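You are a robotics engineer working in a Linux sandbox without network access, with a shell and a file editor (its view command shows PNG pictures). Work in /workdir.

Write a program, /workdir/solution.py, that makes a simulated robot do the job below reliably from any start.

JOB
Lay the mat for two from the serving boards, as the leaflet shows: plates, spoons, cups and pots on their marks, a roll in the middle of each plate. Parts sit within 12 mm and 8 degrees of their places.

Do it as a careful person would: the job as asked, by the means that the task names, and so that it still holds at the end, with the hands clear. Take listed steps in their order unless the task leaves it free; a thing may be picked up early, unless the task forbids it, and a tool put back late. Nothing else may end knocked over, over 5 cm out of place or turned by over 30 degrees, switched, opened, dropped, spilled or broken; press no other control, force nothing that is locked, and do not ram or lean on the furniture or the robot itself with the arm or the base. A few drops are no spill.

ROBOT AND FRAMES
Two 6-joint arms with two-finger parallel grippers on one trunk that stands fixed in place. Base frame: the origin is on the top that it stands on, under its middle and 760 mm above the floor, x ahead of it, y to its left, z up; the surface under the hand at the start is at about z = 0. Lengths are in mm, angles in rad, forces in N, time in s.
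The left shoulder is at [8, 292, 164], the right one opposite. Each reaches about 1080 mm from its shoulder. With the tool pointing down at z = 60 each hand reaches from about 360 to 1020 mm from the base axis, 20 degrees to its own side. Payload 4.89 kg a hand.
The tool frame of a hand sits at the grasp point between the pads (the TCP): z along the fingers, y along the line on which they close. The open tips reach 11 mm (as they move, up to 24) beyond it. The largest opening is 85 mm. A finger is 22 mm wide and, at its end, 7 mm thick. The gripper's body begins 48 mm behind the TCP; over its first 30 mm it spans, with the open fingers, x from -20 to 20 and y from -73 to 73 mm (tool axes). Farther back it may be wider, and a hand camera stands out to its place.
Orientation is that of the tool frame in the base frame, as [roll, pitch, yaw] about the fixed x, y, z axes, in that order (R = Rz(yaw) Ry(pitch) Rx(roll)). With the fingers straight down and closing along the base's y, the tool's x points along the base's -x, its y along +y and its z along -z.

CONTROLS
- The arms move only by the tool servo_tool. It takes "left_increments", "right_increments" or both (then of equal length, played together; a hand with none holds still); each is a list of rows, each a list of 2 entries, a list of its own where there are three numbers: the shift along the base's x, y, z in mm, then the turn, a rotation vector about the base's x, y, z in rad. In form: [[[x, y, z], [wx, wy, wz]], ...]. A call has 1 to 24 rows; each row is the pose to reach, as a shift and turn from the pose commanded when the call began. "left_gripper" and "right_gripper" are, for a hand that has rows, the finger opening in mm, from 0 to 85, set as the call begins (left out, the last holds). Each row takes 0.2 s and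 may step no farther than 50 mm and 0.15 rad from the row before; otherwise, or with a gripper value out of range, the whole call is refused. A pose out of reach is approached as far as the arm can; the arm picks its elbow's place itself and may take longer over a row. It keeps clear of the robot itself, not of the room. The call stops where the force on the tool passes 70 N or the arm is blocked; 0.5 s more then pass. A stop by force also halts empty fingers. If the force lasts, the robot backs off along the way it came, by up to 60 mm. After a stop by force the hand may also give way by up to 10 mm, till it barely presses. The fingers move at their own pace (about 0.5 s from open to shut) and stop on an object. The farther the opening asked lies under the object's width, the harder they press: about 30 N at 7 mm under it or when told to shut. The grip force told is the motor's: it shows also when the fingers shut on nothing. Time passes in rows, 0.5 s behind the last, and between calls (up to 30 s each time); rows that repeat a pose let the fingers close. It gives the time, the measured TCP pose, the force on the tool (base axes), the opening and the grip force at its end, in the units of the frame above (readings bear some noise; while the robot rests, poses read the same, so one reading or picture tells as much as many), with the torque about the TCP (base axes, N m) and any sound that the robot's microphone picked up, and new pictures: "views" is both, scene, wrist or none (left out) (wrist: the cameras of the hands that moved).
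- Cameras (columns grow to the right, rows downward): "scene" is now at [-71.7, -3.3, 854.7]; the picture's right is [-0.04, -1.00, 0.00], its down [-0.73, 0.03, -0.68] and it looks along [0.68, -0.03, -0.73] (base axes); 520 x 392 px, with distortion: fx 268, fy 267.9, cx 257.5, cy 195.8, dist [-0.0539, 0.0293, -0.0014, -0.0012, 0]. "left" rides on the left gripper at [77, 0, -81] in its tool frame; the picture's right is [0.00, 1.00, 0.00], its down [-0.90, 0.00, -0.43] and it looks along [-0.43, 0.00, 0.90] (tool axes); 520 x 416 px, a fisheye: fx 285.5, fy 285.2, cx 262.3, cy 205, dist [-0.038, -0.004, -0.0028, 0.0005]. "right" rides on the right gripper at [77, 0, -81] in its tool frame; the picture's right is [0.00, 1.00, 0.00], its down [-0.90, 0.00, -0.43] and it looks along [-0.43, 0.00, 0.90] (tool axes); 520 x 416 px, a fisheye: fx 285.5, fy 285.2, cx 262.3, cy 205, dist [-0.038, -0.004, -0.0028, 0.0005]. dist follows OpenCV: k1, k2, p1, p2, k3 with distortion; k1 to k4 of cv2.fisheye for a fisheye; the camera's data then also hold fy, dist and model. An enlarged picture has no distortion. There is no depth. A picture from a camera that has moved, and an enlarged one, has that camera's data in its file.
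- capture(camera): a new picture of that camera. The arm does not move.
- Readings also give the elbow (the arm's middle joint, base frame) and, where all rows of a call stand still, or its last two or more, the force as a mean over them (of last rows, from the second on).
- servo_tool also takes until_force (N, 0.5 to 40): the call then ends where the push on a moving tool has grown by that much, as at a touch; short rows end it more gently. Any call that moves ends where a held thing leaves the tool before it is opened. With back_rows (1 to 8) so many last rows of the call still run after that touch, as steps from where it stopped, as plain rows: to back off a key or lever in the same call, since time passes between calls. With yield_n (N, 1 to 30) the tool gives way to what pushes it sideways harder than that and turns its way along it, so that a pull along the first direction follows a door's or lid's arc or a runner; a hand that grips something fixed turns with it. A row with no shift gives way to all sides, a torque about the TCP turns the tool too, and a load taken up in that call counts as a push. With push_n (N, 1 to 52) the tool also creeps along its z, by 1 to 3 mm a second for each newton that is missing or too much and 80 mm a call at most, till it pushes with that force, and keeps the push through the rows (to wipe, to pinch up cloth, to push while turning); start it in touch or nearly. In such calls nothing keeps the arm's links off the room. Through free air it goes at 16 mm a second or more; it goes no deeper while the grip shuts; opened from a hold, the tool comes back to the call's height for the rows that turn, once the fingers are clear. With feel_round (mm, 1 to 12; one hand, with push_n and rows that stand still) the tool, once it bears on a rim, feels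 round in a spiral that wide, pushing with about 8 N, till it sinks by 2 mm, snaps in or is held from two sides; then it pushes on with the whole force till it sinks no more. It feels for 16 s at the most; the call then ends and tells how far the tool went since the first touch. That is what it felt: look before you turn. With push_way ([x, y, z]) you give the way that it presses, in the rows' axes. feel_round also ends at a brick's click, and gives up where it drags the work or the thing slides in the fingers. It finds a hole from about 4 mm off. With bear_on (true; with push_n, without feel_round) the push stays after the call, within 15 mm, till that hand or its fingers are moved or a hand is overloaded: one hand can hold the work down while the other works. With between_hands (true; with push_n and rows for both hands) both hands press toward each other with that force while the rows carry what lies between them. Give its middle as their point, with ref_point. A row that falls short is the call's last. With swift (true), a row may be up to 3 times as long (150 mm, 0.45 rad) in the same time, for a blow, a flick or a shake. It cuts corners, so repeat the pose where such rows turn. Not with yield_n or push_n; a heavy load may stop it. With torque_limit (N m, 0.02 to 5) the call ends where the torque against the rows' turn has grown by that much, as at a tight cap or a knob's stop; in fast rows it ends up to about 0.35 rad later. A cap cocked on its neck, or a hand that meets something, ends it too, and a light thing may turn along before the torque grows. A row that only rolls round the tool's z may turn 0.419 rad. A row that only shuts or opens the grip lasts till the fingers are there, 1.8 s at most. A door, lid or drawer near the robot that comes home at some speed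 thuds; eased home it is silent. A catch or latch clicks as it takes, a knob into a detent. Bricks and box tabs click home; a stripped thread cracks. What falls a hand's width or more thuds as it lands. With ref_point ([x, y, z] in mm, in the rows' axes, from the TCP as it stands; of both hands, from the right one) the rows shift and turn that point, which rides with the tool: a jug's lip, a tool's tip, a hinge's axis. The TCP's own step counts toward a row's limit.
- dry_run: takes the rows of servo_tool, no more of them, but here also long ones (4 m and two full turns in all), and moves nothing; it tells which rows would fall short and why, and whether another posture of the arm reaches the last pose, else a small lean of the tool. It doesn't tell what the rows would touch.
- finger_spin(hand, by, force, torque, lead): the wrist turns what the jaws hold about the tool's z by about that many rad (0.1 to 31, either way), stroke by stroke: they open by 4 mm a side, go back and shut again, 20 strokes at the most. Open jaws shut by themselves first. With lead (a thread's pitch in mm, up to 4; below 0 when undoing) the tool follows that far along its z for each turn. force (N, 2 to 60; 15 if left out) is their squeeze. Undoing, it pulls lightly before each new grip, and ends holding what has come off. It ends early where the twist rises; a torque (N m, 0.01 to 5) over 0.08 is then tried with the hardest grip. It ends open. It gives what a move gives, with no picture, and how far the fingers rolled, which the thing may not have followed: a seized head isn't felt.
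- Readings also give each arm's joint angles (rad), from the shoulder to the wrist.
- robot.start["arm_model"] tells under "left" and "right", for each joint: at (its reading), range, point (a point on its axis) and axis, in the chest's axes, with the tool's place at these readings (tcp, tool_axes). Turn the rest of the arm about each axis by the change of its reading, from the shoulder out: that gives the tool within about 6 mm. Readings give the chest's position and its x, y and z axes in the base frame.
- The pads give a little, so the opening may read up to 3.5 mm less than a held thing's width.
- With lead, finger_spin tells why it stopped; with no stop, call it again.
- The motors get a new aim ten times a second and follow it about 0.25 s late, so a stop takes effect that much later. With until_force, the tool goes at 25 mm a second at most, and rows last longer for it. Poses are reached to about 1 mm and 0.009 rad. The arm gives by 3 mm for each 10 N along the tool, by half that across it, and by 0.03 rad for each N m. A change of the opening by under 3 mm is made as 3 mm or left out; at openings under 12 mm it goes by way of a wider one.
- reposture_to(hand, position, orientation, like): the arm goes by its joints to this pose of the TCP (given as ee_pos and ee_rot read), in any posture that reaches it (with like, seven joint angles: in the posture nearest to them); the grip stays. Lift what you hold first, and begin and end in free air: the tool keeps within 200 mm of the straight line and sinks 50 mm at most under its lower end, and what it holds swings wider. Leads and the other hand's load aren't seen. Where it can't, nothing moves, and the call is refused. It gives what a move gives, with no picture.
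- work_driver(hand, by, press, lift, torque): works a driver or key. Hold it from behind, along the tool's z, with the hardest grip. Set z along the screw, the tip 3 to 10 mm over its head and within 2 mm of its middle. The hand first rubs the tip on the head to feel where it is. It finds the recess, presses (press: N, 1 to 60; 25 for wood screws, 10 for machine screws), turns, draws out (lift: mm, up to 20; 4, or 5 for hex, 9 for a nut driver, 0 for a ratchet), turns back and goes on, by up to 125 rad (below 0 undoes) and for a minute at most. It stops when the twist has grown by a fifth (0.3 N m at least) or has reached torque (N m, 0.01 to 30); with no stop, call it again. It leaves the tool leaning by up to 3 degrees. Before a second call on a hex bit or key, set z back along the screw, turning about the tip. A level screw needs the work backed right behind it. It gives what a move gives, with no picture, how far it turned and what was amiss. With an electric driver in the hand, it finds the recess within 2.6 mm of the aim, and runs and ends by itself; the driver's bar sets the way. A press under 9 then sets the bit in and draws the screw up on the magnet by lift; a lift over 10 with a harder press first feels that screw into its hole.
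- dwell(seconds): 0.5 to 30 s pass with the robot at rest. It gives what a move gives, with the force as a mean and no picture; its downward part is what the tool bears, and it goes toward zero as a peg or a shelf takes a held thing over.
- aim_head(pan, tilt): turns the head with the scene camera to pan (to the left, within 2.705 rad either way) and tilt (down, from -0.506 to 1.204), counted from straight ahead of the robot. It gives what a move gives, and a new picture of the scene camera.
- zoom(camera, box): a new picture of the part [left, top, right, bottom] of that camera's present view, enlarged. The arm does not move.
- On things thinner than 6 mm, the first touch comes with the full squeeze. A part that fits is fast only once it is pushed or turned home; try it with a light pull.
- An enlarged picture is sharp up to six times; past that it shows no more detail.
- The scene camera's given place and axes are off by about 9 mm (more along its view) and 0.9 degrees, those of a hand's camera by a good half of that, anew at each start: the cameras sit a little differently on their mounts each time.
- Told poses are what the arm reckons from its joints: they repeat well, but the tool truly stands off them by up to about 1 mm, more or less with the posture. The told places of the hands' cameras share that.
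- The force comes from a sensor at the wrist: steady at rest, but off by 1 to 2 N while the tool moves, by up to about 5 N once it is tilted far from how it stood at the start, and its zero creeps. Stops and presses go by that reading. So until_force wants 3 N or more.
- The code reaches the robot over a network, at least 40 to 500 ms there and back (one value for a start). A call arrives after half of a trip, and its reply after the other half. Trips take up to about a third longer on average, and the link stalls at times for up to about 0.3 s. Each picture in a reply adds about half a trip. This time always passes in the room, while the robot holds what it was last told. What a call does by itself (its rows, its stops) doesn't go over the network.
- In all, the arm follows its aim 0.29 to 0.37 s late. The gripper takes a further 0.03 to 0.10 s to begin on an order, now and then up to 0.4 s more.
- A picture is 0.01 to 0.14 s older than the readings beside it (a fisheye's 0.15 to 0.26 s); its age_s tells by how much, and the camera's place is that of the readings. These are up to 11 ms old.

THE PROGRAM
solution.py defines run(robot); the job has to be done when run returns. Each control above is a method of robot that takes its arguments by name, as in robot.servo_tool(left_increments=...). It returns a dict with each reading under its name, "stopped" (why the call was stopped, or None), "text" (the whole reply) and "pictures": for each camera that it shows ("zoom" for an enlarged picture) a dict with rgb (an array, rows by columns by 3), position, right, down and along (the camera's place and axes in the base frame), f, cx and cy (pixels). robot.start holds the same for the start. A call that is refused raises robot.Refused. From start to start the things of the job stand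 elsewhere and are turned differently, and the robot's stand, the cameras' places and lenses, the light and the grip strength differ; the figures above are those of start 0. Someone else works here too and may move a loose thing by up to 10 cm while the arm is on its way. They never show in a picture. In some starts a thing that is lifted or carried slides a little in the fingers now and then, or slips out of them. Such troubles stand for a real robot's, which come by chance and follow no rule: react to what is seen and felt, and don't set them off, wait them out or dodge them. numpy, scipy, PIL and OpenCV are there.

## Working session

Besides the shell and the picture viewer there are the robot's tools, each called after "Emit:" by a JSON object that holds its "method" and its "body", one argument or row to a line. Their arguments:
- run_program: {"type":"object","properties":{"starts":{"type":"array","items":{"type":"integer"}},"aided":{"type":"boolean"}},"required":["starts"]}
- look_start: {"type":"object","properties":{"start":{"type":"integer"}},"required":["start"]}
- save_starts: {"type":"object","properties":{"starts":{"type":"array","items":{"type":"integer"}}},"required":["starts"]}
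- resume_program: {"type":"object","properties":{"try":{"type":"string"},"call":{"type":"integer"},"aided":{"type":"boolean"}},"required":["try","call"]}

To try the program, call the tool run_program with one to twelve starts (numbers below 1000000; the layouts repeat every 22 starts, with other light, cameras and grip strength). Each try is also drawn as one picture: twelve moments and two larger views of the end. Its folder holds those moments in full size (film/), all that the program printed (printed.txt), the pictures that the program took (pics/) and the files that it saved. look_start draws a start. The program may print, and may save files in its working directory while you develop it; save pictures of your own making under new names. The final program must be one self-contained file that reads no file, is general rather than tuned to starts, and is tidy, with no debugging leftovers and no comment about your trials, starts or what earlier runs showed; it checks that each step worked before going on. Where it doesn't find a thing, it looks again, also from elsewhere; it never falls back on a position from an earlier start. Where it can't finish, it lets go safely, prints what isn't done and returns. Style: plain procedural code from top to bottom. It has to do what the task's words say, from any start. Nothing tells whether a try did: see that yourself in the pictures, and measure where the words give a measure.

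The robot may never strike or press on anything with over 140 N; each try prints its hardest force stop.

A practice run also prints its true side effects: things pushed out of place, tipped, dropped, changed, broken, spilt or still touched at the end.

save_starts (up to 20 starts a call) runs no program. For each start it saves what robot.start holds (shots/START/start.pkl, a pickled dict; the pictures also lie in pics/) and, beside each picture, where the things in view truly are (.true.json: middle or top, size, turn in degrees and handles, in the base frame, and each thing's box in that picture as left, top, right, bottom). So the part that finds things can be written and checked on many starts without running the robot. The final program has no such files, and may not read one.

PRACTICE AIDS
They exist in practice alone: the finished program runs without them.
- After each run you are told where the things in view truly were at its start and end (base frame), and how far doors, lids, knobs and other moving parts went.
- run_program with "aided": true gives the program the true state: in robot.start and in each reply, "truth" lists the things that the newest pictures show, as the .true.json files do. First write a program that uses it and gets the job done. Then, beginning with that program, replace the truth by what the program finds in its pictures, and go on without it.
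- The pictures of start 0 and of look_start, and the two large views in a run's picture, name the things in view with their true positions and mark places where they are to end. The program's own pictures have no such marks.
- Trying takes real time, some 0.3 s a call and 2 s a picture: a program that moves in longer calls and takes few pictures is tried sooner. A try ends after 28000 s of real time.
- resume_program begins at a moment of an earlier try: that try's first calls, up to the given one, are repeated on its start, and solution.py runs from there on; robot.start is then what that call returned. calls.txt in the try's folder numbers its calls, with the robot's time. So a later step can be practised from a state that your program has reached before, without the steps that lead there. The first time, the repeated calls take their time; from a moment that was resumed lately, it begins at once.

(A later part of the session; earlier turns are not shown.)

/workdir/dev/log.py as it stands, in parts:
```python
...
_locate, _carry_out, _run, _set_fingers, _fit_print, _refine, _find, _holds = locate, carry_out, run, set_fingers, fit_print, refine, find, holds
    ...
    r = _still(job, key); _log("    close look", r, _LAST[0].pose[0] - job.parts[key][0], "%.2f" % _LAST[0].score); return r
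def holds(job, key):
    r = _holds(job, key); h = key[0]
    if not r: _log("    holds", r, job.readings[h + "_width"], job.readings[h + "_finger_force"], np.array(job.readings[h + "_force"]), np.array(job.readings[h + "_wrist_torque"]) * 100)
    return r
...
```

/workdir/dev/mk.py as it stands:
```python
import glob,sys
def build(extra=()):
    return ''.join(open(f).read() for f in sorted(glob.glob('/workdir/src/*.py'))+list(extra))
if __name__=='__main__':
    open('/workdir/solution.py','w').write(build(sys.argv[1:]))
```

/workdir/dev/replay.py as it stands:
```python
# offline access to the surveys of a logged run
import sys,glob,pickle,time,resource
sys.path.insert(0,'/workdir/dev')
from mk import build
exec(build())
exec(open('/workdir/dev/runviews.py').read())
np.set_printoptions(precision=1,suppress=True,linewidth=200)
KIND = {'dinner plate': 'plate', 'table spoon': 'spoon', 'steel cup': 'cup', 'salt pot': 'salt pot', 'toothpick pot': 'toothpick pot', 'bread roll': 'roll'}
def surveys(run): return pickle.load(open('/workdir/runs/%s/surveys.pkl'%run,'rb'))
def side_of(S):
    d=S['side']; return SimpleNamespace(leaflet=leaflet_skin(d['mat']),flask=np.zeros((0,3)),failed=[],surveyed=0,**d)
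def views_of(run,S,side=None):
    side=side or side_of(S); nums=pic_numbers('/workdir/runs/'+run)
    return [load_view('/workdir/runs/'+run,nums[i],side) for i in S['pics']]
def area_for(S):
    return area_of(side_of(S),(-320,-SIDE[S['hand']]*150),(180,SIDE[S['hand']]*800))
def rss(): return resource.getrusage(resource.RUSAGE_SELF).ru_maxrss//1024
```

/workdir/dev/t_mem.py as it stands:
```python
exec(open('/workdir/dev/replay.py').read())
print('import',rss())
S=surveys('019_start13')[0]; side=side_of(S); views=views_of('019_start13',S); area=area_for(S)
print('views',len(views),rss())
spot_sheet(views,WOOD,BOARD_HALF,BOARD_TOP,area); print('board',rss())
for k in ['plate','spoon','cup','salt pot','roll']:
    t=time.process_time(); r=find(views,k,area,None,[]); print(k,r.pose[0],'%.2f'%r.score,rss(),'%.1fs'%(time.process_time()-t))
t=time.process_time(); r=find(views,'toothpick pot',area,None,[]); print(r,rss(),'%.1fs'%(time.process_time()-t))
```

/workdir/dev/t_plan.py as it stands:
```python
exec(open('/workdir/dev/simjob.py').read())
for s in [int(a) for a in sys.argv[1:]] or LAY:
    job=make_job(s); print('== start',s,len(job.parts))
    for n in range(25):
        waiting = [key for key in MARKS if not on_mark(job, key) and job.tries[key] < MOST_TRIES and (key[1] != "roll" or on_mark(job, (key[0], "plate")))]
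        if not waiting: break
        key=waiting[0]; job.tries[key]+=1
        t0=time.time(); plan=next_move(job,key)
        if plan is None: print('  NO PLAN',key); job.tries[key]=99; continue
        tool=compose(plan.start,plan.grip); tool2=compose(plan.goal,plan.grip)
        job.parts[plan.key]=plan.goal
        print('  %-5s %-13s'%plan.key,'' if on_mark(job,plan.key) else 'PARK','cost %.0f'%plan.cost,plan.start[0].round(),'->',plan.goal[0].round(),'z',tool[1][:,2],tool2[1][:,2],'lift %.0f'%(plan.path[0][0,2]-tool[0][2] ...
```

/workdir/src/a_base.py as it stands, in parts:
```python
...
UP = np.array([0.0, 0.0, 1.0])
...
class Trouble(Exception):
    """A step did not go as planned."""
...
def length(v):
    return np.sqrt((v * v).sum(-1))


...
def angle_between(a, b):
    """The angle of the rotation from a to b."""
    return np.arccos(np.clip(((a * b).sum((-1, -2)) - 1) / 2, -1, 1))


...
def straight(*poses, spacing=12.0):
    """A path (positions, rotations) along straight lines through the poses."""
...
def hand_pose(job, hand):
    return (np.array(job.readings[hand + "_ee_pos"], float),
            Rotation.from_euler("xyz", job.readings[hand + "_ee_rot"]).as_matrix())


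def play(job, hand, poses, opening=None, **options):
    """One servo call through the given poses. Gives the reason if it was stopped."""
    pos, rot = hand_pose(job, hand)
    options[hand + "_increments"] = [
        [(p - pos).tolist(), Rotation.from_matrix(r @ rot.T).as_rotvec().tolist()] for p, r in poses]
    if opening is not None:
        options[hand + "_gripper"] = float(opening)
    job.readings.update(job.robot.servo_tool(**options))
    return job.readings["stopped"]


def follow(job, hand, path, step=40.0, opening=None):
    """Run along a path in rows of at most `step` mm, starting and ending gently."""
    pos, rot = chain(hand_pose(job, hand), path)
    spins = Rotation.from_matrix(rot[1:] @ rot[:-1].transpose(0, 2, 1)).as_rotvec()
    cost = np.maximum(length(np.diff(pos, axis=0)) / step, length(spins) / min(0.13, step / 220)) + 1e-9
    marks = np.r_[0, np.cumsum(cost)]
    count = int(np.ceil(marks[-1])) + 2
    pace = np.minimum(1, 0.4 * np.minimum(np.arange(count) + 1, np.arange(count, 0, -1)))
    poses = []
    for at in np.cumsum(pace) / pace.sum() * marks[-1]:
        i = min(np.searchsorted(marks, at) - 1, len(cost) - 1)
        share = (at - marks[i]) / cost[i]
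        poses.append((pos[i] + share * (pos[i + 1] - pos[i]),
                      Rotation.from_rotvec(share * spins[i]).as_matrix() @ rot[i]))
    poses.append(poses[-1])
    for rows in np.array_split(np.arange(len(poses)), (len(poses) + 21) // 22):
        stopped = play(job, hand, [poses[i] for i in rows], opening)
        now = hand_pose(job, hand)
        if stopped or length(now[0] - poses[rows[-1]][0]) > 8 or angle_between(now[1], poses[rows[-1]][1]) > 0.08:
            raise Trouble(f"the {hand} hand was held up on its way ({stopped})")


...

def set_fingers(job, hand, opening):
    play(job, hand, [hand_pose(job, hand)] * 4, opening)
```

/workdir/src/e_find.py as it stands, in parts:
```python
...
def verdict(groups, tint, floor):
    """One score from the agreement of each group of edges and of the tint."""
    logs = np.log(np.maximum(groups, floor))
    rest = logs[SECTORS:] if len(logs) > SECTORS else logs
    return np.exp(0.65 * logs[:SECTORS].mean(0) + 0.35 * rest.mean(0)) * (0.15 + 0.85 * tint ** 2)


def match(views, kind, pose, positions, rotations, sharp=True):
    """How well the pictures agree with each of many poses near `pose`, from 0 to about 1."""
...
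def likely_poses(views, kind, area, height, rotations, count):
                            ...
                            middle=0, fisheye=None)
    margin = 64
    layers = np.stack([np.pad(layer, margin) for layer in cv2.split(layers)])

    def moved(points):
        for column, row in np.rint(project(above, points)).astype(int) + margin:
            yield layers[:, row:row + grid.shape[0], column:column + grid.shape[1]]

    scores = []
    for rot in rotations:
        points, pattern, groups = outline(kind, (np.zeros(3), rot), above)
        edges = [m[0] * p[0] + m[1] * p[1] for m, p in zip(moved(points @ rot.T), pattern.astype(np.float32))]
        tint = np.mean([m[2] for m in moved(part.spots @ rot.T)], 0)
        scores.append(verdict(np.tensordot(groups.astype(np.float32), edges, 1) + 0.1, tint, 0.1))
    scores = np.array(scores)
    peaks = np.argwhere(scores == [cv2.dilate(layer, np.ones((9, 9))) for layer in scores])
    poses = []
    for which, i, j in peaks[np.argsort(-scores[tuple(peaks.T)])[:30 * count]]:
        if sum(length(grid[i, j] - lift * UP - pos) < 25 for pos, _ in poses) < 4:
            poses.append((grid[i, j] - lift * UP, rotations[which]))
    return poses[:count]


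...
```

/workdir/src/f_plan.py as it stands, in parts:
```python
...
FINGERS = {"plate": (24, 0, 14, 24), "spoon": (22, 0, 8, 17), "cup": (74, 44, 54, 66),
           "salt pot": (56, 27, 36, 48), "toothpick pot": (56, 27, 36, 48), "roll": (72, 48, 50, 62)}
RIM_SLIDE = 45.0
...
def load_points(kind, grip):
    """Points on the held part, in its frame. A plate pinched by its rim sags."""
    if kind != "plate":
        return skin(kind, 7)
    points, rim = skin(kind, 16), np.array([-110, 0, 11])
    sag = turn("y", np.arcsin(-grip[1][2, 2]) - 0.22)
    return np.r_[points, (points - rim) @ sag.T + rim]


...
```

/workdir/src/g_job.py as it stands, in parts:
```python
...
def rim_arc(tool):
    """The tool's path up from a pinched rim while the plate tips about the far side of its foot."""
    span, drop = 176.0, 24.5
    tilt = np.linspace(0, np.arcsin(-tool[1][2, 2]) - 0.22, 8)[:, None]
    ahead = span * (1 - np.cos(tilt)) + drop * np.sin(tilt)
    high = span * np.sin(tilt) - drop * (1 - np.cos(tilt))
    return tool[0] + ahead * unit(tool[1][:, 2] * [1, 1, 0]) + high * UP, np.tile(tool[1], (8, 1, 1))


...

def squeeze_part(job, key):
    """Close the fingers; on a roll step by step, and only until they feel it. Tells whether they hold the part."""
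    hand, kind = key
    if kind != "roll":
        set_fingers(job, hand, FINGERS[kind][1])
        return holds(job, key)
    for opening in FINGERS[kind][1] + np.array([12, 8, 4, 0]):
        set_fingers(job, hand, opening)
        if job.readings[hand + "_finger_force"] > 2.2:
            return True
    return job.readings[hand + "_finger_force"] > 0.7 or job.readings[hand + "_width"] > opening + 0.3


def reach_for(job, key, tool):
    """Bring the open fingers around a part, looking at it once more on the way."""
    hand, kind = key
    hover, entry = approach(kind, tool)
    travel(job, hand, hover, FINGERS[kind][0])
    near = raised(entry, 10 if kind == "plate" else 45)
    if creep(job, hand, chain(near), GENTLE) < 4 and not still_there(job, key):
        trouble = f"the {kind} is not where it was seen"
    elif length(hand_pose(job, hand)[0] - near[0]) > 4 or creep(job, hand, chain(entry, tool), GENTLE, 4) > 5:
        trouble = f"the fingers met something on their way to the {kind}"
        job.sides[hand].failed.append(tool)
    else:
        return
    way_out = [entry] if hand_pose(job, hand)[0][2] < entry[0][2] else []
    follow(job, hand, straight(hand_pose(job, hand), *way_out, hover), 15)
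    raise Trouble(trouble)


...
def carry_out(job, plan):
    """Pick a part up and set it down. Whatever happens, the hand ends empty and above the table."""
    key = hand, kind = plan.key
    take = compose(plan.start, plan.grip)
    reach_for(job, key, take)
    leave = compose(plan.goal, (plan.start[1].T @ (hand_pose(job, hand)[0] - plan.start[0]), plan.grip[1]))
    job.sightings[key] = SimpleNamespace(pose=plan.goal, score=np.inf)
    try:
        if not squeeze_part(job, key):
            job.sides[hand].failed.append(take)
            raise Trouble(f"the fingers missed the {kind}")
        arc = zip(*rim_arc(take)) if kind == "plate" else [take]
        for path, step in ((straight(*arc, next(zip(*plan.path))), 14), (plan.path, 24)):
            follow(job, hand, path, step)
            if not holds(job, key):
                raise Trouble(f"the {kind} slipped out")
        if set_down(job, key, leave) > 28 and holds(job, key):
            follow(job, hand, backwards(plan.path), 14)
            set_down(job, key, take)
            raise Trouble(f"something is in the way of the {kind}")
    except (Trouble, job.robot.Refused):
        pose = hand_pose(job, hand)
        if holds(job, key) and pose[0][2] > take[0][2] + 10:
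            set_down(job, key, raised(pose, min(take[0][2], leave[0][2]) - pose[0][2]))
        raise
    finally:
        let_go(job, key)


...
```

Emit:
{"method": "run_program", "body": {
  "starts": [17,7,10,13],
  "aided": true
}}

```text
start 17: the program ran to its end; ended at 86 s after 26 calls; force stops 0; side effects: none; picture: runs/022_start17/film.png
truly, at the start (base frame, mm): dinner plate middle [675.0, -543.0, 22.0], turned 90.0 degrees; table spoon middle [667.0, -387.0, 16.0], turned -4.0 degrees; steel cup middle [879.0, -352.0, 43.0], turned -176.0 degrees; bread roll middle [855.0, -480.0, 28.0], turned 180.0 degrees; salt pot middle [892.0, -557.0, 45.0], turned -155.0 degrees; dinner plate middle [690.0, 463.0, 22.0], turned 90.0 degrees; table spoon middle [660.0, 267.0, 10.0], turned 1.0 degrees; steel cup middle [907.0, 323.0, 44.0], turned 152.0 degrees; bread roll middle [870.0, 400.0, 28.0], turned 180.0 degrees; toothpick pot middle [833.0, 632.0, 18.0], turned 3.0 degrees; table laying leaflet middle [535.0, -40.0, 143.0], turned 90.0 degrees; printed table mat middle [760.0, -40.0, 2.0], turned 90.0 degrees; left serving board middle [725.0, -510.0, 4.0], turned 90.0 degrees; red cloth middle [408.0, -651.0, 13.0], its own corners [[357.0, -520.0, 3.0], [330.0, -669.0, 6.0], [351.0, -742.0, 23.0], [466.0, -549.0, 21.0]], 51% lying open; right serving board middle [740.0, 430.0, 4.0], turned 90.0 degrees; toothpick tube middle [263.0, -211.0, 11.0], turned -44.0 degrees
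truly, at the end (base frame, mm): dinner plate middle [675.0, -543.0, 22.0], turned 90.0 degrees; table spoon middle [667.0, -387.0, 16.0], turned -4.0 degrees; steel cup middle [879.0, -352.0, 43.0], turned -176.0 degrees; bread roll middle [786.0, -223.0, 24.0], turned 90.0 degrees; salt pot middle [892.0, -557.0, 45.0], turned -155.0 degrees; dinner plate middle [690.0, 463.0, 22.0], turned 90.0 degrees; table spoon middle [660.0, 267.0, 10.0], turned 1.0 degrees; steel cup middle [907.0, 323.0, 44.0], turned 152.0 degrees; bread roll middle [786.0, 78.0, 24.0], turned 90.0 degrees; toothpick pot middle [833.0, 632.0, 18.0], turned 3.0 degrees; printed table mat middle [760.0, -40.0, 2.0], turned 90.0 degrees; table laying leaflet middle [535.0, -40.0, 143.0], turned 90.0 degrees; left serving board middle [725.0, -510.0, 4.0], turned 90.0 degrees; right serving board middle [740.0, 430.0, 4.0], turned 90.0 degrees
  right 58 58.1 0.1 False
  right 42 44.5 5.4 False
  right 42 44.5 5.9 False
  left 58 58.5 0.1 False
  left 38 41.1 8.5 False
  left 38 41.1 8.2 False

start 7: the program ran to its end; ended at 74 s after 26 calls; force stops 0; side effects: none; picture: runs/022_start7/film.png
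truly, at the start (base frame, mm): dinner plate middle [675.0, -543.0, 22.0], turned 90.0 degrees; table spoon middle [724.0, -324.0, 14.0], turned -68.0 degrees; steel cup middle [883.0, -368.0, 44.0], turned -157.0 degrees; bread roll middle [855.0, -480.0, 28.0], turned 180.0 degrees; salt pot middle [850.0, -546.0, 45.0], turned 175.0 degrees; dinner plate middle [690.0, 463.0, 22.0], turned 90.0 degrees; table spoon middle [720.0, 305.0, 16.0], turned 180.0 degrees; steel cup middle [906.0, 308.0, 44.0], turned -113.0 degrees; bread roll middle [919.0, 434.0, 27.0], turned 13.0 degrees; toothpick pot middle [860.0, 515.0, 45.0], turned 53.0 degrees; table laying leaflet middle [535.0, -40.0, 143.0], turned 90.0 degrees; printed table mat middle [760.0, -40.0, 2.0], turned 90.0 degrees; left serving board middle [725.0, -510.0, 4.0], turned 90.0 degrees; right serving board middle [740.0, 430.0, 4.0], turned 90.0 degrees
truly, at the end (base frame, mm): dinner plate middle [675.0, -543.0, 22.0], turned 90.0 degrees; table spoon middle [724.0, -324.0, 14.0], turned -68.0 degrees; steel cup middle [883.0, -368.0, 44.0], turned -157.0 degrees; bread roll middle [855.0, -480.0, 28.0], turned 180.0 degrees; salt pot middle [850.0, -546.0, 45.0], turned 175.0 degrees; dinner plate middle [690.0, 463.0, 22.0], turned 90.0 degrees; table spoon middle [720.0, 305.0, 16.0], turned 180.0 degrees; steel cup middle [906.0, 308.0, 44.0], turned -113.0 degrees; bread roll middle [784.0, 74.0, 24.0], turned 90.0 degrees; toothpick pot middle [860.0, 515.0, 45.0], turned 53.0 degrees; printed table mat middle [760.0, -40.0, 2.0], turned 90.0 degrees; left serving board middle [725.0, -510.0, 4.0], turned 90.0 degrees; table laying leaflet middle [535.0, -40.0, 143.0], turned 90.0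 degrees; right serving board middle [740.0, 430.0, 4.0], turned 90.0 degrees
  right 58 59.2 0.1 False
  right 42 41.9 0.2 False
  right 42 41.9 0.0 False
  left 58 58.3 0.0 False
  left 38 40.9 7.2 False
  left 38 41.2 7.5 False

start 10: the program ran to its end; ended at 81 s after 26 calls; force stops 0; side effects: none; picture: runs/022_start10/film.png
truly, at the start (base frame, mm): dinner plate middle [645.0, -608.0, 22.0], turned 88.0 degrees; table spoon middle [761.0, -380.0, 14.0], turned -82.0 degrees; steel cup middle [894.0, -366.0, 44.0], turned 80.0 degrees; bread roll middle [855.0, -480.0, 28.0], turned 180.0 degrees; salt pot middle [876.0, -600.0, 45.0], turned 116.0 degrees; dinner plate middle [620.0, 458.0, 22.0], turned 0.0 degrees; table spoon middle [720.0, 305.0, 16.0], turned 180.0 degrees; steel cup middle [582.0, 225.0, 25.0], turned 156.0 degrees; bread roll middle [806.0, 505.0, 28.0], turned -27.0 degrees; toothpick pot middle [787.0, 407.0, 45.0], turned -88.0 degrees; table laying leaflet middle [535.0, -40.0, 143.0], turned 90.0 degrees; red cloth middle [408.0, -651.0, 13.0], its own corners [[357.0, -520.0, 3.0], [331.0, -669.0, 6.0], [351.0, -742.0, 23.0], [466.0, -549.0, 21.0]], 51% lying open; spoon middle [426.0, -875.0, 8.0], turned 90.0 degrees; bag of rolls middle [253.0, 80.0, 30.0]; printed table mat middle [760.0, -40.0, 2.0], turned 90.0 degrees; pot holder middle [292.0, 287.0, 9.0]
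truly, at the end (base frame, mm): dinner plate middle [645.0, -608.0, 22.0], turned 88.0 degrees; table spoon middle [761.0, -380.0, 14.0], turned -82.0 degrees; steel cup middle [894.0, -366.0, 44.0], turned 80.0 degrees; bread roll middle [785.0, -222.0, 24.0], turned 90.0 degrees; salt pot middle [876.0, -600.0, 45.0], turned 116.0 degrees; dinner plate middle [620.0, 458.0, 22.0], turned 0.0 degrees; table spoon middle [720.0, 305.0, 16.0], turned 180.0 degrees; steel cup middle [582.0, 225.0, 25.0], turned 156.0 degrees; bread roll middle [785.0, 77.0, 24.0], turned 90.0 degrees; toothpick pot middle [787.0, 407.0, 45.0], turned -88.0 degrees; printed table mat middle [760.0, -40.0, 2.0], turned 90.0 degrees; table laying leaflet middle [535.0, -40.0, 143.0], turned 90.0 degrees; left serving board middle [725.0, -510.0, 4.0], turned 90.0 degrees; right serving board middle [740.0, 430.0, 4.0], turned 90.0 degrees
  right 58 58.0 0.0 False
  right 44 46.0 4.5 False
  right 44 46.0 4.3 False
  left 58 58.3 0.0 False
  left 40 42.4 7.9 False
  left 40 42.4 8.0 False

start 13: the program ran to its end; ended at 73 s after 25 calls; force stops 0; side effects: none; picture: runs/022_start13/film.png
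truly, at the start (base frame, mm): dinner plate middle [675.0, -543.0, 22.0], turned 90.0 degrees; table spoon middle [644.0, -335.0, 13.0], turned -41.0 degrees; steel cup middle [877.0, -366.0, 44.0], turned 23.0 degrees; bread roll middle [855.0, -480.0, 28.0], turned -180.0 degrees; salt pot middle [773.0, -374.0, 45.0], turned -20.0 degrees; dinner plate middle [690.0, 463.0, 22.0], turned 90.0 degrees; table spoon middle [676.0, 276.0, 13.0], turned -162.0 degrees; steel cup middle [899.0, 282.0, 44.0], turned 145.0 degrees; bread roll middle [869.0, 422.0, 28.0], turned -177.0 degrees; toothpick pot middle [891.0, 558.0, 45.0], turned -169.0 degrees; table laying leaflet middle [535.0, -40.0, 143.0], turned 90.0 degrees; printed table mat middle [760.0, -40.0, 2.0], turned 90.0 degrees; left serving board middle [725.0, -510.0, 4.0], turned 90.0 degrees; right serving board middle [740.0, 430.0, 4.0], turned 90.0 degrees; red cloth middle [408.0, -651.0, 13.0], its own corners [[357.0, -520.0, 3.0], [331.0, -669.0, 6.0], [351.0, -742.0, 23.0], [466.0, -549.0, 21.0]], 51% lying open; bag of rolls middle [253.0, 80.0, 30.0]
truly, at the end (base frame, mm): dinner plate middle [675.0, -543.0, 22.0], turned 90.0 degrees; table spoon middle [644.0, -335.0, 13.0], turned -41.0 degrees; steel cup middle [877.0, -366.0, 44.0], turned 23.0 degrees; bread roll middle [805.0, -441.0, 28.0], turned -179.0 degrees; salt pot middle [773.0, -374.0, 45.0], turned -20.0 degrees; dinner plate middle [690.0, 463.0, 22.0], turned 90.0 degrees; table spoon middle [676.0, 276.0, 13.0], turned -162.0 degrees; steel cup middle [899.0, 273.0, 44.0], turned 145.0 degrees; bread roll middle [866.0, 326.0, 27.0], turned -98.0 degrees; toothpick pot middle [891.0, 558.0, 45.0], turned -169.0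 degrees; right serving board middle [740.0, 430.0, 4.0], turned 90.0 degrees; printed table mat middle [760.0, -40.0, 2.0], turned 90.0 degrees; table laying leaflet middle [535.0, -40.0, 143.0], turned 90.0 degrees; left serving board middle [725.0, -510.0, 4.0], turned 90.0 degrees; orange flask middle [600.0, 655.0, 124.0], turned -90.0 degrees
  right 58 58.0 0.1 False
  right 44 43.9 0.0 False
  right 44 43.9 0.1 False
  left 58 58.3 0.1 False
  left 40 42.8 7.7 False
  left 40 42.8 7.7 False
the left hand was held up on its way (stopped in row 12 (left hand): the held thing left the tool; the commanded pose is now the measured one)
```

```bash
cd /workdir && cat > dev/slides.py <<'E'
import re,sys,glob
import numpy as np
num=lambda s:[float(x) for x in s.split()]
for r in sorted(sum([glob.glob('/workdir/runs/%s*'%a) for a in sys.argv[1:]],[])):
    out=[]
    for blk in open(r+'/log.txt').read().split(' MOVE ')[1:]:
        L=blk.splitlines(); key=re.match(r"\('(.)\w+', '(\w+)",L[0]).groups()
        vec=re.findall(r"\[([-\d. ]+)\]",L[0]); z=num(vec[4])[2]
        cr=[l for l in L if re.search(r'uf (3.5|20|14) ',l)]
        zz=num(re.search(r"pos \[([-\d. ]+)\]",cr[-1]).group(1))[2] if len(cr)>2 else np.nan
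        left=any('left the tool' in l for l in L)
        out.append('%s%s%+.0f%s'%(key[0],key[1][:3],zz-z,'!' if left else ''))
    print(r.split('/')[-1],' '.join(out))
E
python dev/slides.py 018 019
```

```text
018_start10 rspo-0 rpla+1 lpla-0 rspo-2 lspo-2 rcup-1 lcup-1 lcup+3 ltoo-0 rsal+0 rrol+0! lrol+1
019_start13 rpla+1 lpla+0 rspo-2 lspo-1 rcup+28 rcup-1 lcup+1 ltoo-1 rsal+2 rrol+0! lrol+9! lrol-0! lrol+1 lrol+0 lrol+nan lrol+nan lrol+5!
019_start17 rcup+4 rpla-0 lpla+1 rspo-1 lspo-2 lspo-2 rcup-1 lcup-0 ltoo-1 rsal+0 rrol+1 lrol-1
019_start2 rspo-3 rpla+1 lpla+0 rspo-1 lspo-1 rcup-1 lcup+0 ltoo+1 rsal+1 rrol+4 lrol+0
019_start5 rcup+1 rpla+nan rpla+1 lpla-0 rspo-2 lspo-2 rcup-4 lcup+2 ltoo-1 rsal+1 rrol+0 lrol-0
019_start6 
019_start7 rspo-1 rpla+nan rpla+1 lpla+nan lpla+1 rspo-1 lspo-3 rcup-1 lcup-0 ltoo+0 rsal+1 rrol+6! rrol+1! lrol+0! lrol+1!
019_start8 rpla+nan rpla-1 lpla+nan lpla+nan lpla-0 rspo-2 lspo-2 rcup-5 lcup-0 ltoo+6 rsal+0 rrol+2! lrol+2
019_start9 rspo-1 rpla-1 lpla+0 rspo-2 lspo-2 rcup+1 lcup+nan lcup-1 ltoo+nan ltoo-0 rsal-0 rrol+1 lrol+3 lrol-0
```

```bash
cd /workdir && python - <<'E'
import re
def sub(f,a,b):
    s=open(f).read(); assert s.count(a)==1,(f,a,s.count(a)); open(f,'w').write(s.replace(a,b))
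sub('src/e_find.py','''        edges = [m[0] * p[0] + m[1] * p[1] for m, p in zip(moved(points @ rot.T), pattern.astype(np.float32))]
        tint = np.mean([m[2] for m in moved(part.spots @ rot.T)], 0)
        scores.append(verdict(np.tensordot(groups.astype(np.float32), edges, 1) + 0.1, tint, 0.1))
    scores = np.array(scores)
    peaks = np.argwhere(scores == [cv2.dilate(layer, np.ones((9, 9))) for layer in scores])
    poses = []
    for which, i, j in peaks[np.argsort(-scores[tuple(peaks.T)])[:30 * count]]:
        if sum(length(grid[i, j] - lift * UP - pos) < 25 for pos, _ in poses) < 4:
            poses.append((grid[i, j] - lift * UP, rotations[which]))
    return poses[:count]
''','''        edges = np.full((len(groups),) + weight.shape, 0.1, np.float32)
        for layer, group, (a, b) in zip(moved(points @ rot.T), groups.argmax(0), pattern * groups.max(0)[:, None]):
            edges[group] += cv2.addWeighted(layer[0], a, layer[1], b, 0)
        score = verdict(edges, sum(layer[2] for layer in moved(part.spots @ rot.T)) / len(part.spots), 0.1)
        tops = np.flatnonzero(score == cv2.dilate(score, np.ones((9, 9))))
        tops = tops[np.argsort(-score.flat[tops])[:5 * count]]
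        peaks += [(score.flat[i], grid.reshape(-1, 3)[i] - lift * UP, rot) for i in tops]
    poses = []
    for _, pos, rot in sorted(peaks, key=lambda peak: -peak[0])[:30 * count]:
        if sum(length(pos - other) < 25 for other, _ in poses) < 4:
            poses.append((pos, rot))
    return poses[:count]
''')
sub('src/e_find.py','''    scores = []
    for rot in rotations:''','''    peaks = []
    for rot in rotations:''')
E
python dev/t_mem.py
```

```text
import 94
views 8 201
board 201
plate [ 675.  -541.9   21.2] 0.52 223 2.3s
spoon [ 642.5 -333.5   11.5] 0.37 231 3.9s
cup [ 876.5 -366.5   43.1] 0.27 231 2.4s
salt pot [ 772.4 -373.4   46. ] 0.40 231 1.7s
roll [ 854.4 -479.5   29.4] 0.47 231 1.6s
None 231 4.3s
```

```bash
cd /workdir && cat > dev/ed.py <<'E'
def sub(f,a,b):
    f='/workdir/'+f; s=open(f).read(); assert s.count(a)==1,(f,a[:60],s.count(a)); open(f,'w').write(s.replace(a,b))
def between(f,a,b,new):
    f='/workdir/'+f; s=open(f).read(); assert s.count(a)==1,(f,a,s.count(a)); i=s.index(a); j=s.index(b,i+1) if b else len(s); open(f,'w').write(s[:i]+new+s[j:])
E
python - <<'E'
exec(open('/workdir/dev/ed.py').read())
between('src/a_base.py','def play(','def follow(','''def holds(job, hand):
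    """Whether the fingers press on something."""
    return job.readings[hand + "_finger_force"] > 0.8 and job.readings[hand + "_width"] > 0.9


def play(job, hand, poses, opening=None, **options):
    """Servo the hand through the poses. Gives the reason if it was stopped; a slide in the fingers is none."""
    if opening is not None:
        options[hand + "_gripper"] = float(opening)
    for _ in range(20):
        pos, rot = hand_pose(job, hand)
        rows = poses[:len(poses) if len(poses) <= 24 else min(24, len(poses) // 2)]
        options[hand + "_increments"] = [
            [(p - pos).tolist(), Rotation.from_matrix(r @ rot.T).as_rotvec().tolist()] for p, r in rows]
        job.readings.update(job.robot.servo_tool(**options))
        stopped, (pos, rot) = job.readings["stopped"], hand_pose(job, hand)
        offsets = [length(p - pos) + 150 * angle_between(r, rot) for p, r in rows]
        if stopped and "left the tool" in stopped and holds(job, hand):
            poses = poses[np.argmin(offsets):]
        elif stopped or offsets[-1] > 15:
            return stopped or "it fell short"
        elif len(rows) == len(poses):
            return None
        else:
            poses = poses[len(rows):]
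    return "it gets no farther"


''')
between('src/a_base.py','    poses.append(poses[-1])','def set_fingers','''    stopped = play(job, hand, poses + poses[-1:], opening)
    if stopped:
        raise Trouble(f"the {hand} hand was held up on its way ({stopped})")


def creep(job, hand, path, force, step=6.0):
    """Go slowly along a path until a touch. Gives how far the hand stopped short of its end."""
    poses = list(zip(*straight(hand_pose(job, hand), *zip(*path), spacing=step)))
    play(job, hand, poses, until_force=force)
    return length(hand_pose(job, hand)[0] - poses[-1][0])


''')
between('src/g_job.py','def holds(','def reach_for','''def squeeze_part(job, key):
    """Close the fingers, on a roll only until they feel it. Tells whether they hold the part."""
    hand, kind = key
    _, squeeze, width, _ = FINGERS[kind]
    for opening in (width + 7, squeeze, squeeze) if kind == "roll" else (squeeze,):
        set_fingers(job, hand, opening)
        if job.readings[hand + "_finger_force"] > 2.5:
            break
    return holds(job, hand) and job.readings[hand + "_width"] < width + 10


''')
s=open('/workdir/src/g_job.py').read().replace('holds(job, key)','holds(job, hand)').replace('leave) > 28','leave) > 45').replace('- 0.22, 8)','- 0.15, 8)')
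open('/workdir/src/g_job.py','w').write(s)
sub('src/f_plan.py','"roll": (72, 48, 50, 62)','"roll": (72, 44, 54, 62)')
sub('src/f_plan.py','np.arcsin(-grip[1][2, 2]) - 0.22)','np.arcsin(-grip[1][2, 2]) - 0.05)')
sub('dev/log.py','''def holds(job, key):
    r = _holds(job, key); h = key[0]''','''def holds(job, h):
    r = _holds(job, h)''')
E
python dev/mk.py dev/log.py && timeout 580 python dev/t_plan.py 0 5 6 8 11 12 14 15 | grep -v "spoon\|cup\|pot\|roll" | cut -c1-150
```

```text
== start 0 10
  right plate          cost 45 [ 666. -550.   22.] -> [ 786. -222.   18.] z [ 0.2   0.74 -0.64] [ 0.    0.76 -0.64] lift 160 0.5s
  left  plate          cost 87 [638. 477.  22.] -> [786.  78.  18.] z [-0.54 -0.54 -0.64] [ 0.2  -0.74 -0.64] lift 160 0.4s
== start 5 10
  right plate          cost 78 [ 646. -544.   22.] -> [ 786. -222.   18.] z [-0.2   0.74 -0.64] [-0.2   0.74 -0.64] lift 200 0.5s
  left  plate          cost 57 [669. 461.  22.] -> [786.  78.  18.] z [ 0.54  0.54 -0.64] [ 0.38 -0.66 -0.64] lift 160 0.5s
== start 6 10
  right plate          cost 53 [ 675. -543.   22.] -> [ 786. -222.   18.] z [-0.2   0.74 -0.64] [-0.2   0.74 -0.64] lift 160 0.4s
  left  plate          cost 70 [690. 463.  22.] -> [786.  78.  18.] z [-0.38 -0.66 -0.64] [ 0.2  -0.74 -0.64] lift 200 0.6s
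== start 8 10
  right plate          cost 112 [ 675. -643.   22.] -> [ 786. -322.   18.] z [ 0.54  0.54 -0.64] [ 0.54  0.54 -0.64] lift 235 0.6s
  left  plate          cost 60 [690. 363.  22.] -> [786. -22.  18.] z [ 0.54  0.54 -0.64] [ 0.38 -0.66 -0.64] lift 160 0.5s
== start 11 10
  right plate          cost 95 [ 665. -663.   22.] -> [ 786. -322.   18.] z [ 0.38  0.66 -0.64] [ 0.54  0.54 -0.64] lift 235 0.7s
  left  plate          cost 70 [690. 363.  22.] -> [786. -22.  18.] z [-0.38 -0.66 -0.64] [ 0.38 -0.66 -0.64] lift 200 0.7s
== start 12 10
  right plate          cost 53 [ 675. -543.   22.] -> [ 786. -222.   18.] z [-0.2   0.74 -0.64] [-0.2   0.74 -0.64] lift 160 0.4s
  left  plate          cost 62 [690. 463.  22.] -> [786.  78.  18.] z [ 0.54  0.54 -0.64] [ 0.38 -0.66 -0.64] lift 160 0.5s
== start 14 10
  right plate          cost 47 [ 675. -543.   22.] -> [ 786. -222.   18.] z [-0.2   0.74 -0.64] [-0.2   0.74 -0.64] lift 160 0.4s
  left  plate          cost 97 [618. 484.  22.] -> [786.  78.  18.] z [-0.54 -0.54 -0.64] [ 0.2  -0.74 -0.64] lift 235 0.6s
== start 15 10
  right plate          cost 46 [ 675. -593.   22.] -> [ 786. -272.   18.] z [ 0.    0.76 -0.64] [-0.2   0.74 -0.64] lift 160 0.4s
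  left  plate          cost 112 [666. 407.  22.] -> [786.  28.  18.] z [ 0.54  0.54 -0.64] [ 0.54 -0.54 -0.64] lift 235 0.7s
```

Emit:
{"method": "run_program", "body": {
  "starts": [50,58,59,60,62,63,65,70],
  "aided": true
}}

```text
start 50: the program ran to its end; ended at 841 s after 325 calls; force stops 0; side effects: none; picture: runs/023_start50/film.png
truly, at the start (base frame, mm): dinner plate middle [675.0, -543.0, 22.0], turned 90.0 degrees; table spoon middle [705.0, -385.0, 16.0], turned 180.0 degrees; steel cup middle [877.0, -349.0, 43.0], turned -83.0 degrees; bread roll middle [855.0, -480.0, 28.0], turned 180.0 degrees; salt pot middle [892.0, -584.0, 45.0], turned 75.0 degrees; dinner plate middle [690.0, 463.0, 22.0], turned 90.0 degrees; table spoon middle [618.0, 274.0, 13.0], turned 14.0 degrees; steel cup middle [847.0, 272.0, 43.0], turned 77.0 degrees; bread roll middle [889.0, 369.0, 28.0], turned -140.0 degrees; toothpick pot middle [876.0, 555.0, 45.0], turned 65.0 degrees; table laying leaflet middle [535.0, -40.0, 143.0], turned 90.0 degrees; left serving board middle [725.0, -510.0, 4.0], turned 90.0 degrees; printed table mat middle [760.0, -40.0, 2.0], turned 90.0 degrees; bag of snacks middle [296.0, -96.0, 32.0]; bag of rolls middle [253.0, 80.0, 30.0]; red cloth middle [408.0, -651.0, 13.0], its own corners [[357.0, -520.0, 3.0], [330.0, -669.0, 6.0], [351.0, -742.0, 23.0], [466.0, -549.0, 21.0]], 51% lying open
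truly, at the end (base frame, mm): dinner plate middle [784.0, -227.0, 18.0], turned 91.0 degrees; table spoon middle [798.0, -77.0, 12.0], turned 179.0 degrees; steel cup middle [653.0, -77.0, 40.0], turned -102.0 degrees; bread roll middle [785.0, -225.0, 27.0], turned 90.0 degrees; salt pot middle [643.0, -317.0, 41.0], turned 92.0 degrees; dinner plate middle [787.0, 82.0, 18.0], turned 136.0 degrees; table spoon middle [797.0, 223.0, 12.0], turned -180.0 degrees; steel cup middle [651.0, 225.0, 40.0], turned 70.0 degrees; bread roll middle [786.0, 79.0, 27.0], turned 91.0 degrees; toothpick pot middle [642.0, -3.0, 41.0], turned 39.0 degrees; left serving board middle [725.0, -510.0, 4.0], turned 90.0 degrees; right serving board middle [740.0, 430.0, 4.0], turned 90.0 degrees; red cloth middle [408.0, -651.0, 13.0], its own corners [[357.0, -520.0, 3.0], [330.0, -669.0, 6.0], [351.0, -742.0, 23.0], [466.0, -549.0, 21.0]], 51% lying open
the mat is laid

start 58: the program ran to its end; ended at 1078 s after 470 calls; force stops 0; side effects: place roll broken; picture: runs/023_start58/film.png
truly, at the start (base frame, mm): dinner plate middle [675.0, -543.0, 22.0], turned 90.0 degrees; table spoon middle [705.0, -385.0, 16.0], turned 180.0 degrees; steel cup middle [842.0, -343.0, 42.0], turned 0.0 degrees; bread roll middle [908.0, -477.0, 26.0], turned 145.0 degrees; salt pot middle [859.0, -643.0, 45.0], turned -48.0 degrees; dinner plate middle [618.0, 484.0, 22.0], turned -3.0 degrees; table spoon middle [689.0, 316.0, 16.0], turned 179.0 degrees; steel cup middle [862.0, 315.0, 44.0], turned -3.0 degrees; bread roll middle [862.0, 486.0, 28.0], turned -168.0 degrees; toothpick pot middle [856.0, 560.0, 45.0], turned 60.0 degrees; table laying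 leaflet middle [535.0, -40.0, 143.0], turned 90.0 degrees; left serving board middle [725.0, -510.0, 4.0], turned 90.0 degrees; printed table mat middle [760.0, -40.0, 2.0], turned 90.0 degrees; right serving board middle [712.0, 441.0, 4.0], turned 89.0 degrees; toothpick tube middle [263.0, -211.0, 11.0], turned -44.0 degrees
truly, at the end (base frame, mm): dinner plate middle [785.0, -227.0, 18.0], turned 92.0 degrees; table spoon middle [799.0, -78.0, 12.0], turned 179.0 degrees; steel cup middle [648.0, -76.0, 40.0], turned -86.0 degrees; bread roll middle [783.0, -226.0, 27.0], turned 93.0 degrees; salt pot middle [641.0, -318.0, 41.0], turned -23.0 degrees; dinner plate middle [787.0, 75.0, 18.0], turned 58.0 degrees; table spoon middle [798.0, 224.0, 12.0], turned 179.0 degrees; steel cup middle [653.0, 225.0, 40.0], turned -15.0 degrees; bread roll middle [786.0, 75.0, 27.0], turned 91.0 degrees; toothpick pot middle [642.0, -1.0, 41.0], turned 14.0 degrees; orange flask middle [600.0, 655.0, 124.0], turned -90.0 degrees; right serving board middle [712.0, 441.0, 4.0], turned 89.0 degrees; left serving board middle [725.0, -510.0, 4.0], turned 90.0 degrees
the cup is not where it was seen; looking again
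the right hand was held up on its way (stopped in row 9 (right hand): the held thing left the tool; the commanded pose is now the measured one); looking again
the cup is not where it was seen; looking again
the mat is laid

start 59: the program ran to its end; ended at 730 s after 325 calls; force stops 0; side effects: none; picture: runs/023_start59/film.png
truly, at the start (base frame, mm): dinner plate middle [675.0, -593.0, 22.0], turned 90.0 degrees; table spoon middle [705.0, -435.0, 16.0], turned 180.0 degrees; steel cup middle [876.0, -403.0, 43.0], turned 118.0 degrees; bread roll middle [879.0, -585.0, 28.0], turned 132.0 degrees; salt pot middle [886.0, -673.0, 45.0], turned 11.0 degrees; dinner plate middle [666.0, 407.0, 22.0], turned -179.0 degrees; table spoon middle [673.0, 210.0, 13.0], turned 34.0 degrees; steel cup middle [836.0, 267.0, 44.0], turned -151.0 degrees; bread roll middle [870.0, 350.0, 28.0], turned 180.0 degrees; toothpick pot middle [880.0, 451.0, 45.0], turned 36.0 degrees; table laying leaflet middle [535.0, -90.0, 143.0], turned 90.0 degrees; bag of rolls middle [253.0, 30.0, 30.0]; bag of snacks middle [296.0, -146.0, 32.0]; pot holder middle [292.0, 237.0, 9.0]; left serving board middle [725.0, -560.0, 4.0], turned 90.0 degrees; printed table mat middle [760.0, -90.0, 2.0], turned 90.0 degrees
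truly, at the end (base frame, mm): dinner plate middle [783.0, -271.0, 18.0], turned 106.0 degrees; table spoon middle [798.0, -128.0, 12.0], turned 180.0 degrees; steel cup middle [652.0, -127.0, 40.0], turned 138.0 degrees; bread roll middle [785.0, -272.0, 27.0], turned 90.0 degrees; salt pot middle [643.0, -368.0, 41.0], turned 31.0 degrees; dinner plate middle [787.0, 32.0, 18.0], turned -117.0 degrees; table spoon middle [797.0, 172.0, 12.0], turned 180.0 degrees; steel cup middle [652.0, 173.0, 40.0], turned -159.0 degrees; bread roll middle [786.0, 28.0, 27.0], turned 90.0 degrees; toothpick pot middle [641.0, -52.0, 41.0], turned -7.0 degrees; orange flask middle [600.0, 605.0, 124.0], turned -90.0 degrees; left serving board middle [725.0, -560.0, 4.0], turned 90.0 degrees; right serving board middle [740.0, 380.0, 4.0], turned 90.0 degrees
the mat is laid

start 60: the program ran to its end; ended at 742 s after 324 calls; force stops 0; side effects: none; picture: runs/023_start60/film.png
truly, at the start (base frame, mm): dinner plate middle [658.0, -592.0, 22.0], turned 170.0 degrees; table spoon middle [753.0, -367.0, 13.0], turned 37.0 degrees; steel cup middle [884.0, -409.0, 44.0], turned -171.0 degrees; bread roll middle [912.0, -495.0, 25.0], turned -3.0 degrees; salt pot middle [828.0, -545.0, 45.0], turned -110.0 degrees; dinner plate middle [690.0, 463.0, 22.0], turned 90.0 degrees; table spoon middle [720.0, 305.0, 16.0], turned 180.0 degrees; steel cup middle [883.0, 287.0, 44.0], turned -13.0 degrees; bread roll middle [870.0, 400.0, 28.0], turned 180.0 degrees; toothpick pot middle [902.0, 478.0, 45.0], turned -161.0 degrees; lid middle [600.0, 655.0, 238.0], turned -90.0 degrees; left serving board middle [725.0, -510.0, 4.0], turned 90.0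 degrees; lid middle [570.0, 785.0, 226.0], turned -90.0 degrees; orange flask middle [600.0, 655.0, 124.0], turned -90.0 degrees; drinking bottle middle [570.0, 785.0, 117.0], turned -90.0 degrees; fork middle [340.0, 598.0, 11.0], turned -172.0 degrees
truly, at the end (base frame, mm): dinner plate middle [786.0, -224.0, 18.0], turned -175.0 degrees; table spoon middle [799.0, -76.0, 12.0], turned 180.0 degrees; steel cup middle [653.0, -76.0, 40.0], turned -135.0 degrees; bread roll middle [788.0, -223.0, 27.0], turned 90.0 degrees; salt pot middle [642.0, -317.0, 41.0], turned -91.0 degrees; dinner plate middle [785.0, 81.0, 18.0], turned 134.0 degrees; table spoon middle [799.0, 224.0, 12.0], turned -180.0 degrees; steel cup middle [652.0, 223.0, 40.0], turned -19.0 degrees; bread roll middle [786.0, 79.0, 27.0], turned 90.0 degrees; toothpick pot middle [642.0, -2.0, 41.0], turned -151.0 degrees; orange flask middle [600.0, 655.0, 124.0], turned -90.0 degrees; left serving board middle [725.0, -510.0, 4.0], turned 90.0 degrees; right serving board middle [740.0, 430.0, 4.0], turned 90.0 degrees
the mat is laid

start 62: the program ran to its end; ended at 754 s after 324 calls; force stops 0; side effects: none; picture: runs/023_start62/film.png
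truly, at the start (base frame, mm): dinner plate middle [675.0, -543.0, 22.0], turned 90.0 degrees; table spoon middle [705.0, -385.0, 16.0], turned 180.0 degrees; steel cup middle [874.0, -348.0, 43.0], turned 72.0 degrees; bread roll middle [911.0, -469.0, 25.0], turned 144.0 degrees; salt pot middle [852.0, -579.0, 45.0], turned 14.0 degrees; dinner plate middle [690.0, 463.0, 22.0], turned 90.0 degrees; table spoon middle [606.0, 258.0, 13.0], turned 35.0 degrees; steel cup middle [882.0, 283.0, 44.0], turned 14.0 degrees; bread roll middle [870.0, 400.0, 28.0], turned 180.0 degrees; toothpick pot middle [875.0, 552.0, 45.0], turned -168.0 degrees; table laying leaflet middle [535.0, -40.0, 143.0], turned 90.0 degrees; printed table mat middle [760.0, -40.0, 2.0], turned 90.0 degrees; bag of rolls middle [253.0, 80.0, 30.0]; bag of snacks middle [296.0, -96.0, 32.0]; left serving board middle [725.0, -510.0, 4.0], turned 90.0 degrees; toothpick tube middle [263.0, -211.0, 11.0], turned -44.0 degrees
truly, at the end (base frame, mm): dinner plate middle [786.0, -224.0, 18.0], turned 92.0 degrees; table spoon middle [798.0, -75.0, 12.0], turned 180.0 degrees; steel cup middle [652.0, -75.0, 40.0], turned 111.0 degrees; bread roll middle [784.0, -223.0, 27.0], turned 94.0 degrees; salt pot middle [642.0, -316.0, 41.0], turned 31.0 degrees; dinner plate middle [788.0, 82.0, 18.0], turned 136.0 degrees; table spoon middle [799.0, 225.0, 12.0], turned 180.0 degrees; steel cup middle [652.0, 224.0, 40.0], turned 10.0 degrees; bread roll middle [787.0, 82.0, 27.0], turned 91.0 degrees; toothpick pot middle [643.0, -1.0, 41.0], turned 176.0 degrees; orange flask middle [600.0, 655.0, 124.0], turned -90.0 degrees; left serving board middle [725.0, -510.0, 4.0], turned 90.0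 degrees; right serving board middle [740.0, 430.0, 4.0], turned 90.0 degrees
the mat is laid

start 63: the program ran to its end; ended at 707 s after 298 calls; force stops 0; side effects: none; picture: runs/023_start63/film.png
truly, at the start (base frame, mm): dinner plate middle [647.0, -567.0, 22.0], turned -81.0 degrees; table spoon middle [700.0, -387.0, 16.0], turned -180.0 degrees; steel cup middle [850.0, -396.0, 44.0], turned 90.0 degrees; bread roll middle [851.0, -481.0, 28.0], turned -180.0 degrees; salt pot middle [836.0, -637.0, 45.0], turned 32.0 degrees; dinner plate middle [690.0, 463.0, 22.0], turned 90.0 degrees; table spoon middle [669.0, 276.0, 13.0], turned -169.0 degrees; steel cup middle [900.0, 281.0, 44.0], turned -38.0 degrees; bread roll middle [870.0, 400.0, 28.0], turned 180.0 degrees; toothpick pot middle [855.0, 543.0, 45.0], turned -65.0 degrees; table laying leaflet middle [535.0, -40.0, 143.0], turned 90.0 degrees; left serving board middle [721.0, -512.0, 4.0], turned 90.0 degrees; printed table mat middle [760.0, -40.0, 2.0], turned 90.0 degrees; bag of snacks middle [296.0, -96.0, 32.0]; toothpick tube middle [263.0, -211.0, 11.0], turned -44.0 degrees; toothpick middle [264.0, -214.0, 5.0], turned -133.0 degrees
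truly, at the end (base frame, mm): dinner plate middle [785.0, -225.0, 18.0], turned -97.0 degrees; table spoon middle [799.0, -76.0, 12.0], turned 179.0 degrees; steel cup middle [651.0, -76.0, 40.0], turned 129.0 degrees; bread roll middle [784.0, -225.0, 27.0], turned 90.0 degrees; salt pot middle [641.0, -318.0, 41.0], turned 47.0 degrees; dinner plate middle [787.0, 81.0, 18.0], turned 121.0 degrees; table spoon middle [799.0, 223.0, 12.0], turned 179.0 degrees; steel cup middle [652.0, 225.0, 40.0], turned -36.0 degrees; bread roll middle [786.0, 79.0, 27.0], turned 90.0 degrees; toothpick pot middle [642.0, -2.0, 41.0], turned -89.0 degrees; left serving board middle [721.0, -512.0, 4.0], turned 90.0 degrees; right serving board middle [740.0, 430.0, 4.0], turned 90.0 degrees
the mat is laid

start 65: the program ran to its end; ended at 1005 s after 389 calls; force stops 0; side effects: none; picture: runs/023_start65/film.png
truly, at the start (base frame, mm): dinner plate middle [713.0, -583.0, 22.0], turned 82.0 degrees; table spoon middle [736.0, -327.0, 14.0], turned -82.0 degrees; steel cup middle [852.0, -362.0, 44.0], turned -39.0 degrees; bread roll middle [906.0, -473.0, 26.0], turned 92.0 degrees; salt pot middle [883.0, -564.0, 45.0], turned -10.0 degrees; dinner plate middle [690.0, 463.0, 22.0], turned 90.0 degrees; table spoon middle [720.0, 305.0, 16.0], turned 180.0 degrees; steel cup middle [883.0, 294.0, 44.0], turned -13.0 degrees; bread roll middle [897.0, 392.0, 28.0], turned -3.0 degrees; toothpick pot middle [853.0, 536.0, 45.0], turned -125.0 degrees; table laying leaflet middle [535.0, -40.0, 143.0], turned 90.0 degrees; left serving board middle [725.0, -510.0, 4.0], turned 90.0 degrees; printed table mat middle [760.0, -40.0, 2.0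], turned 90.0 degrees; right serving board middle [740.0, 430.0, 4.0], turned 90.0 degrees; pot holder middle [292.0, 287.0, 9.0]; bag of rolls middle [253.0, 80.0, 30.0]
truly, at the end (base frame, mm): dinner plate middle [788.0, -224.0, 18.0], turned 96.0 degrees; table spoon middle [799.0, -76.0, 12.0], turned -180.0 degrees; steel cup middle [652.0, -76.0, 40.0], turned -18.0 degrees; bread roll middle [783.0, -223.0, 27.0], turned 92.0 degrees; salt pot middle [643.0, -318.0, 41.0], turned 15.0 degrees; dinner plate middle [784.0, 81.0, 18.0], turned -27.0 degrees; table spoon middle [798.0, 223.0, 12.0], turned 180.0 degrees; steel cup middle [653.0, 222.0, 40.0], turned -13.0 degrees; bread roll middle [786.0, 78.0, 27.0], turned 92.0 degrees; toothpick pot middle [643.0, -1.0, 41.0], turned -160.0 degrees; left serving board middle [725.0, -510.0, 4.0], turned 90.0 degrees; right serving board middle [740.0, 430.0, 4.0], turned 90.0 degrees
the left hand was held up on its way (stopped in row 21 (left hand): the held thing left the tool; the commanded pose is now the measured one); looking again
the mat is laid

start 70: the program ran to its end; ended at 754 s after 340 calls; force stops 0; side effects: place roll broken; picture: runs/023_start70/film.png
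truly, at the start (base frame, mm): dinner plate middle [675.0, -493.0, 22.0], turned 90.0 degrees; table spoon middle [705.0, -335.0, 16.0], turned 180.0 degrees; steel cup middle [855.0, -345.0, 44.0], turned 90.0 degrees; bread roll middle [855.0, -430.0, 28.0], turned -180.0 degrees; salt pot middle [847.0, -528.0, 45.0], turned 57.0 degrees; dinner plate middle [688.0, 527.0, 22.0], turned 89.0 degrees; table spoon middle [715.0, 368.0, 16.0], turned 179.0 degrees; steel cup middle [865.0, 635.0, 44.0], turned -132.0 degrees; bread roll middle [878.0, 390.0, 28.0], turned 104.0 degrees; toothpick pot middle [888.0, 535.0, 45.0], turned -16.0 degrees; table laying leaflet middle [538.0, 9.0, 143.0], turned 90.0 degrees; left serving board middle [725.0, -460.0, 4.0], turned 90.0 degrees; printed table mat middle [760.0, 10.0, 2.0], turned 90.0 degrees; bag of rolls middle [253.0, 130.0, 30.0]; bag of snacks middle [296.0, -46.0, 32.0]; pot holder middle [292.0, 337.0, 9.0]
truly, at the end (base frame, mm): dinner plate middle [786.0, -173.0, 18.0], turned 90.0 degrees; table spoon middle [800.0, -27.0, 12.0], turned 180.0 degrees; steel cup middle [653.0, -26.0, 40.0], turned 127.0 degrees; bread roll middle [787.0, -173.0, 27.0], turned 90.0 degrees; salt pot middle [642.0, -267.0, 41.0], turned 75.0 degrees; dinner plate middle [784.0, 129.0, 18.0], turned -17.0 degrees; table spoon middle [799.0, 273.0, 12.0], turned 180.0 degrees; steel cup middle [653.0, 275.0, 40.0], turned -149.0 degrees; bread roll middle [786.0, 129.0, 27.0], turned 90.0 degrees; toothpick pot middle [642.0, 48.0, 41.0], turned -59.0 degrees; left serving board middle [725.0, -460.0, 4.0], turned 90.0 degrees; right serving board middle [737.0, 493.0, 4.0], turned 89.0 degrees
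the roll slipped out; looking again
the mat is laid
```

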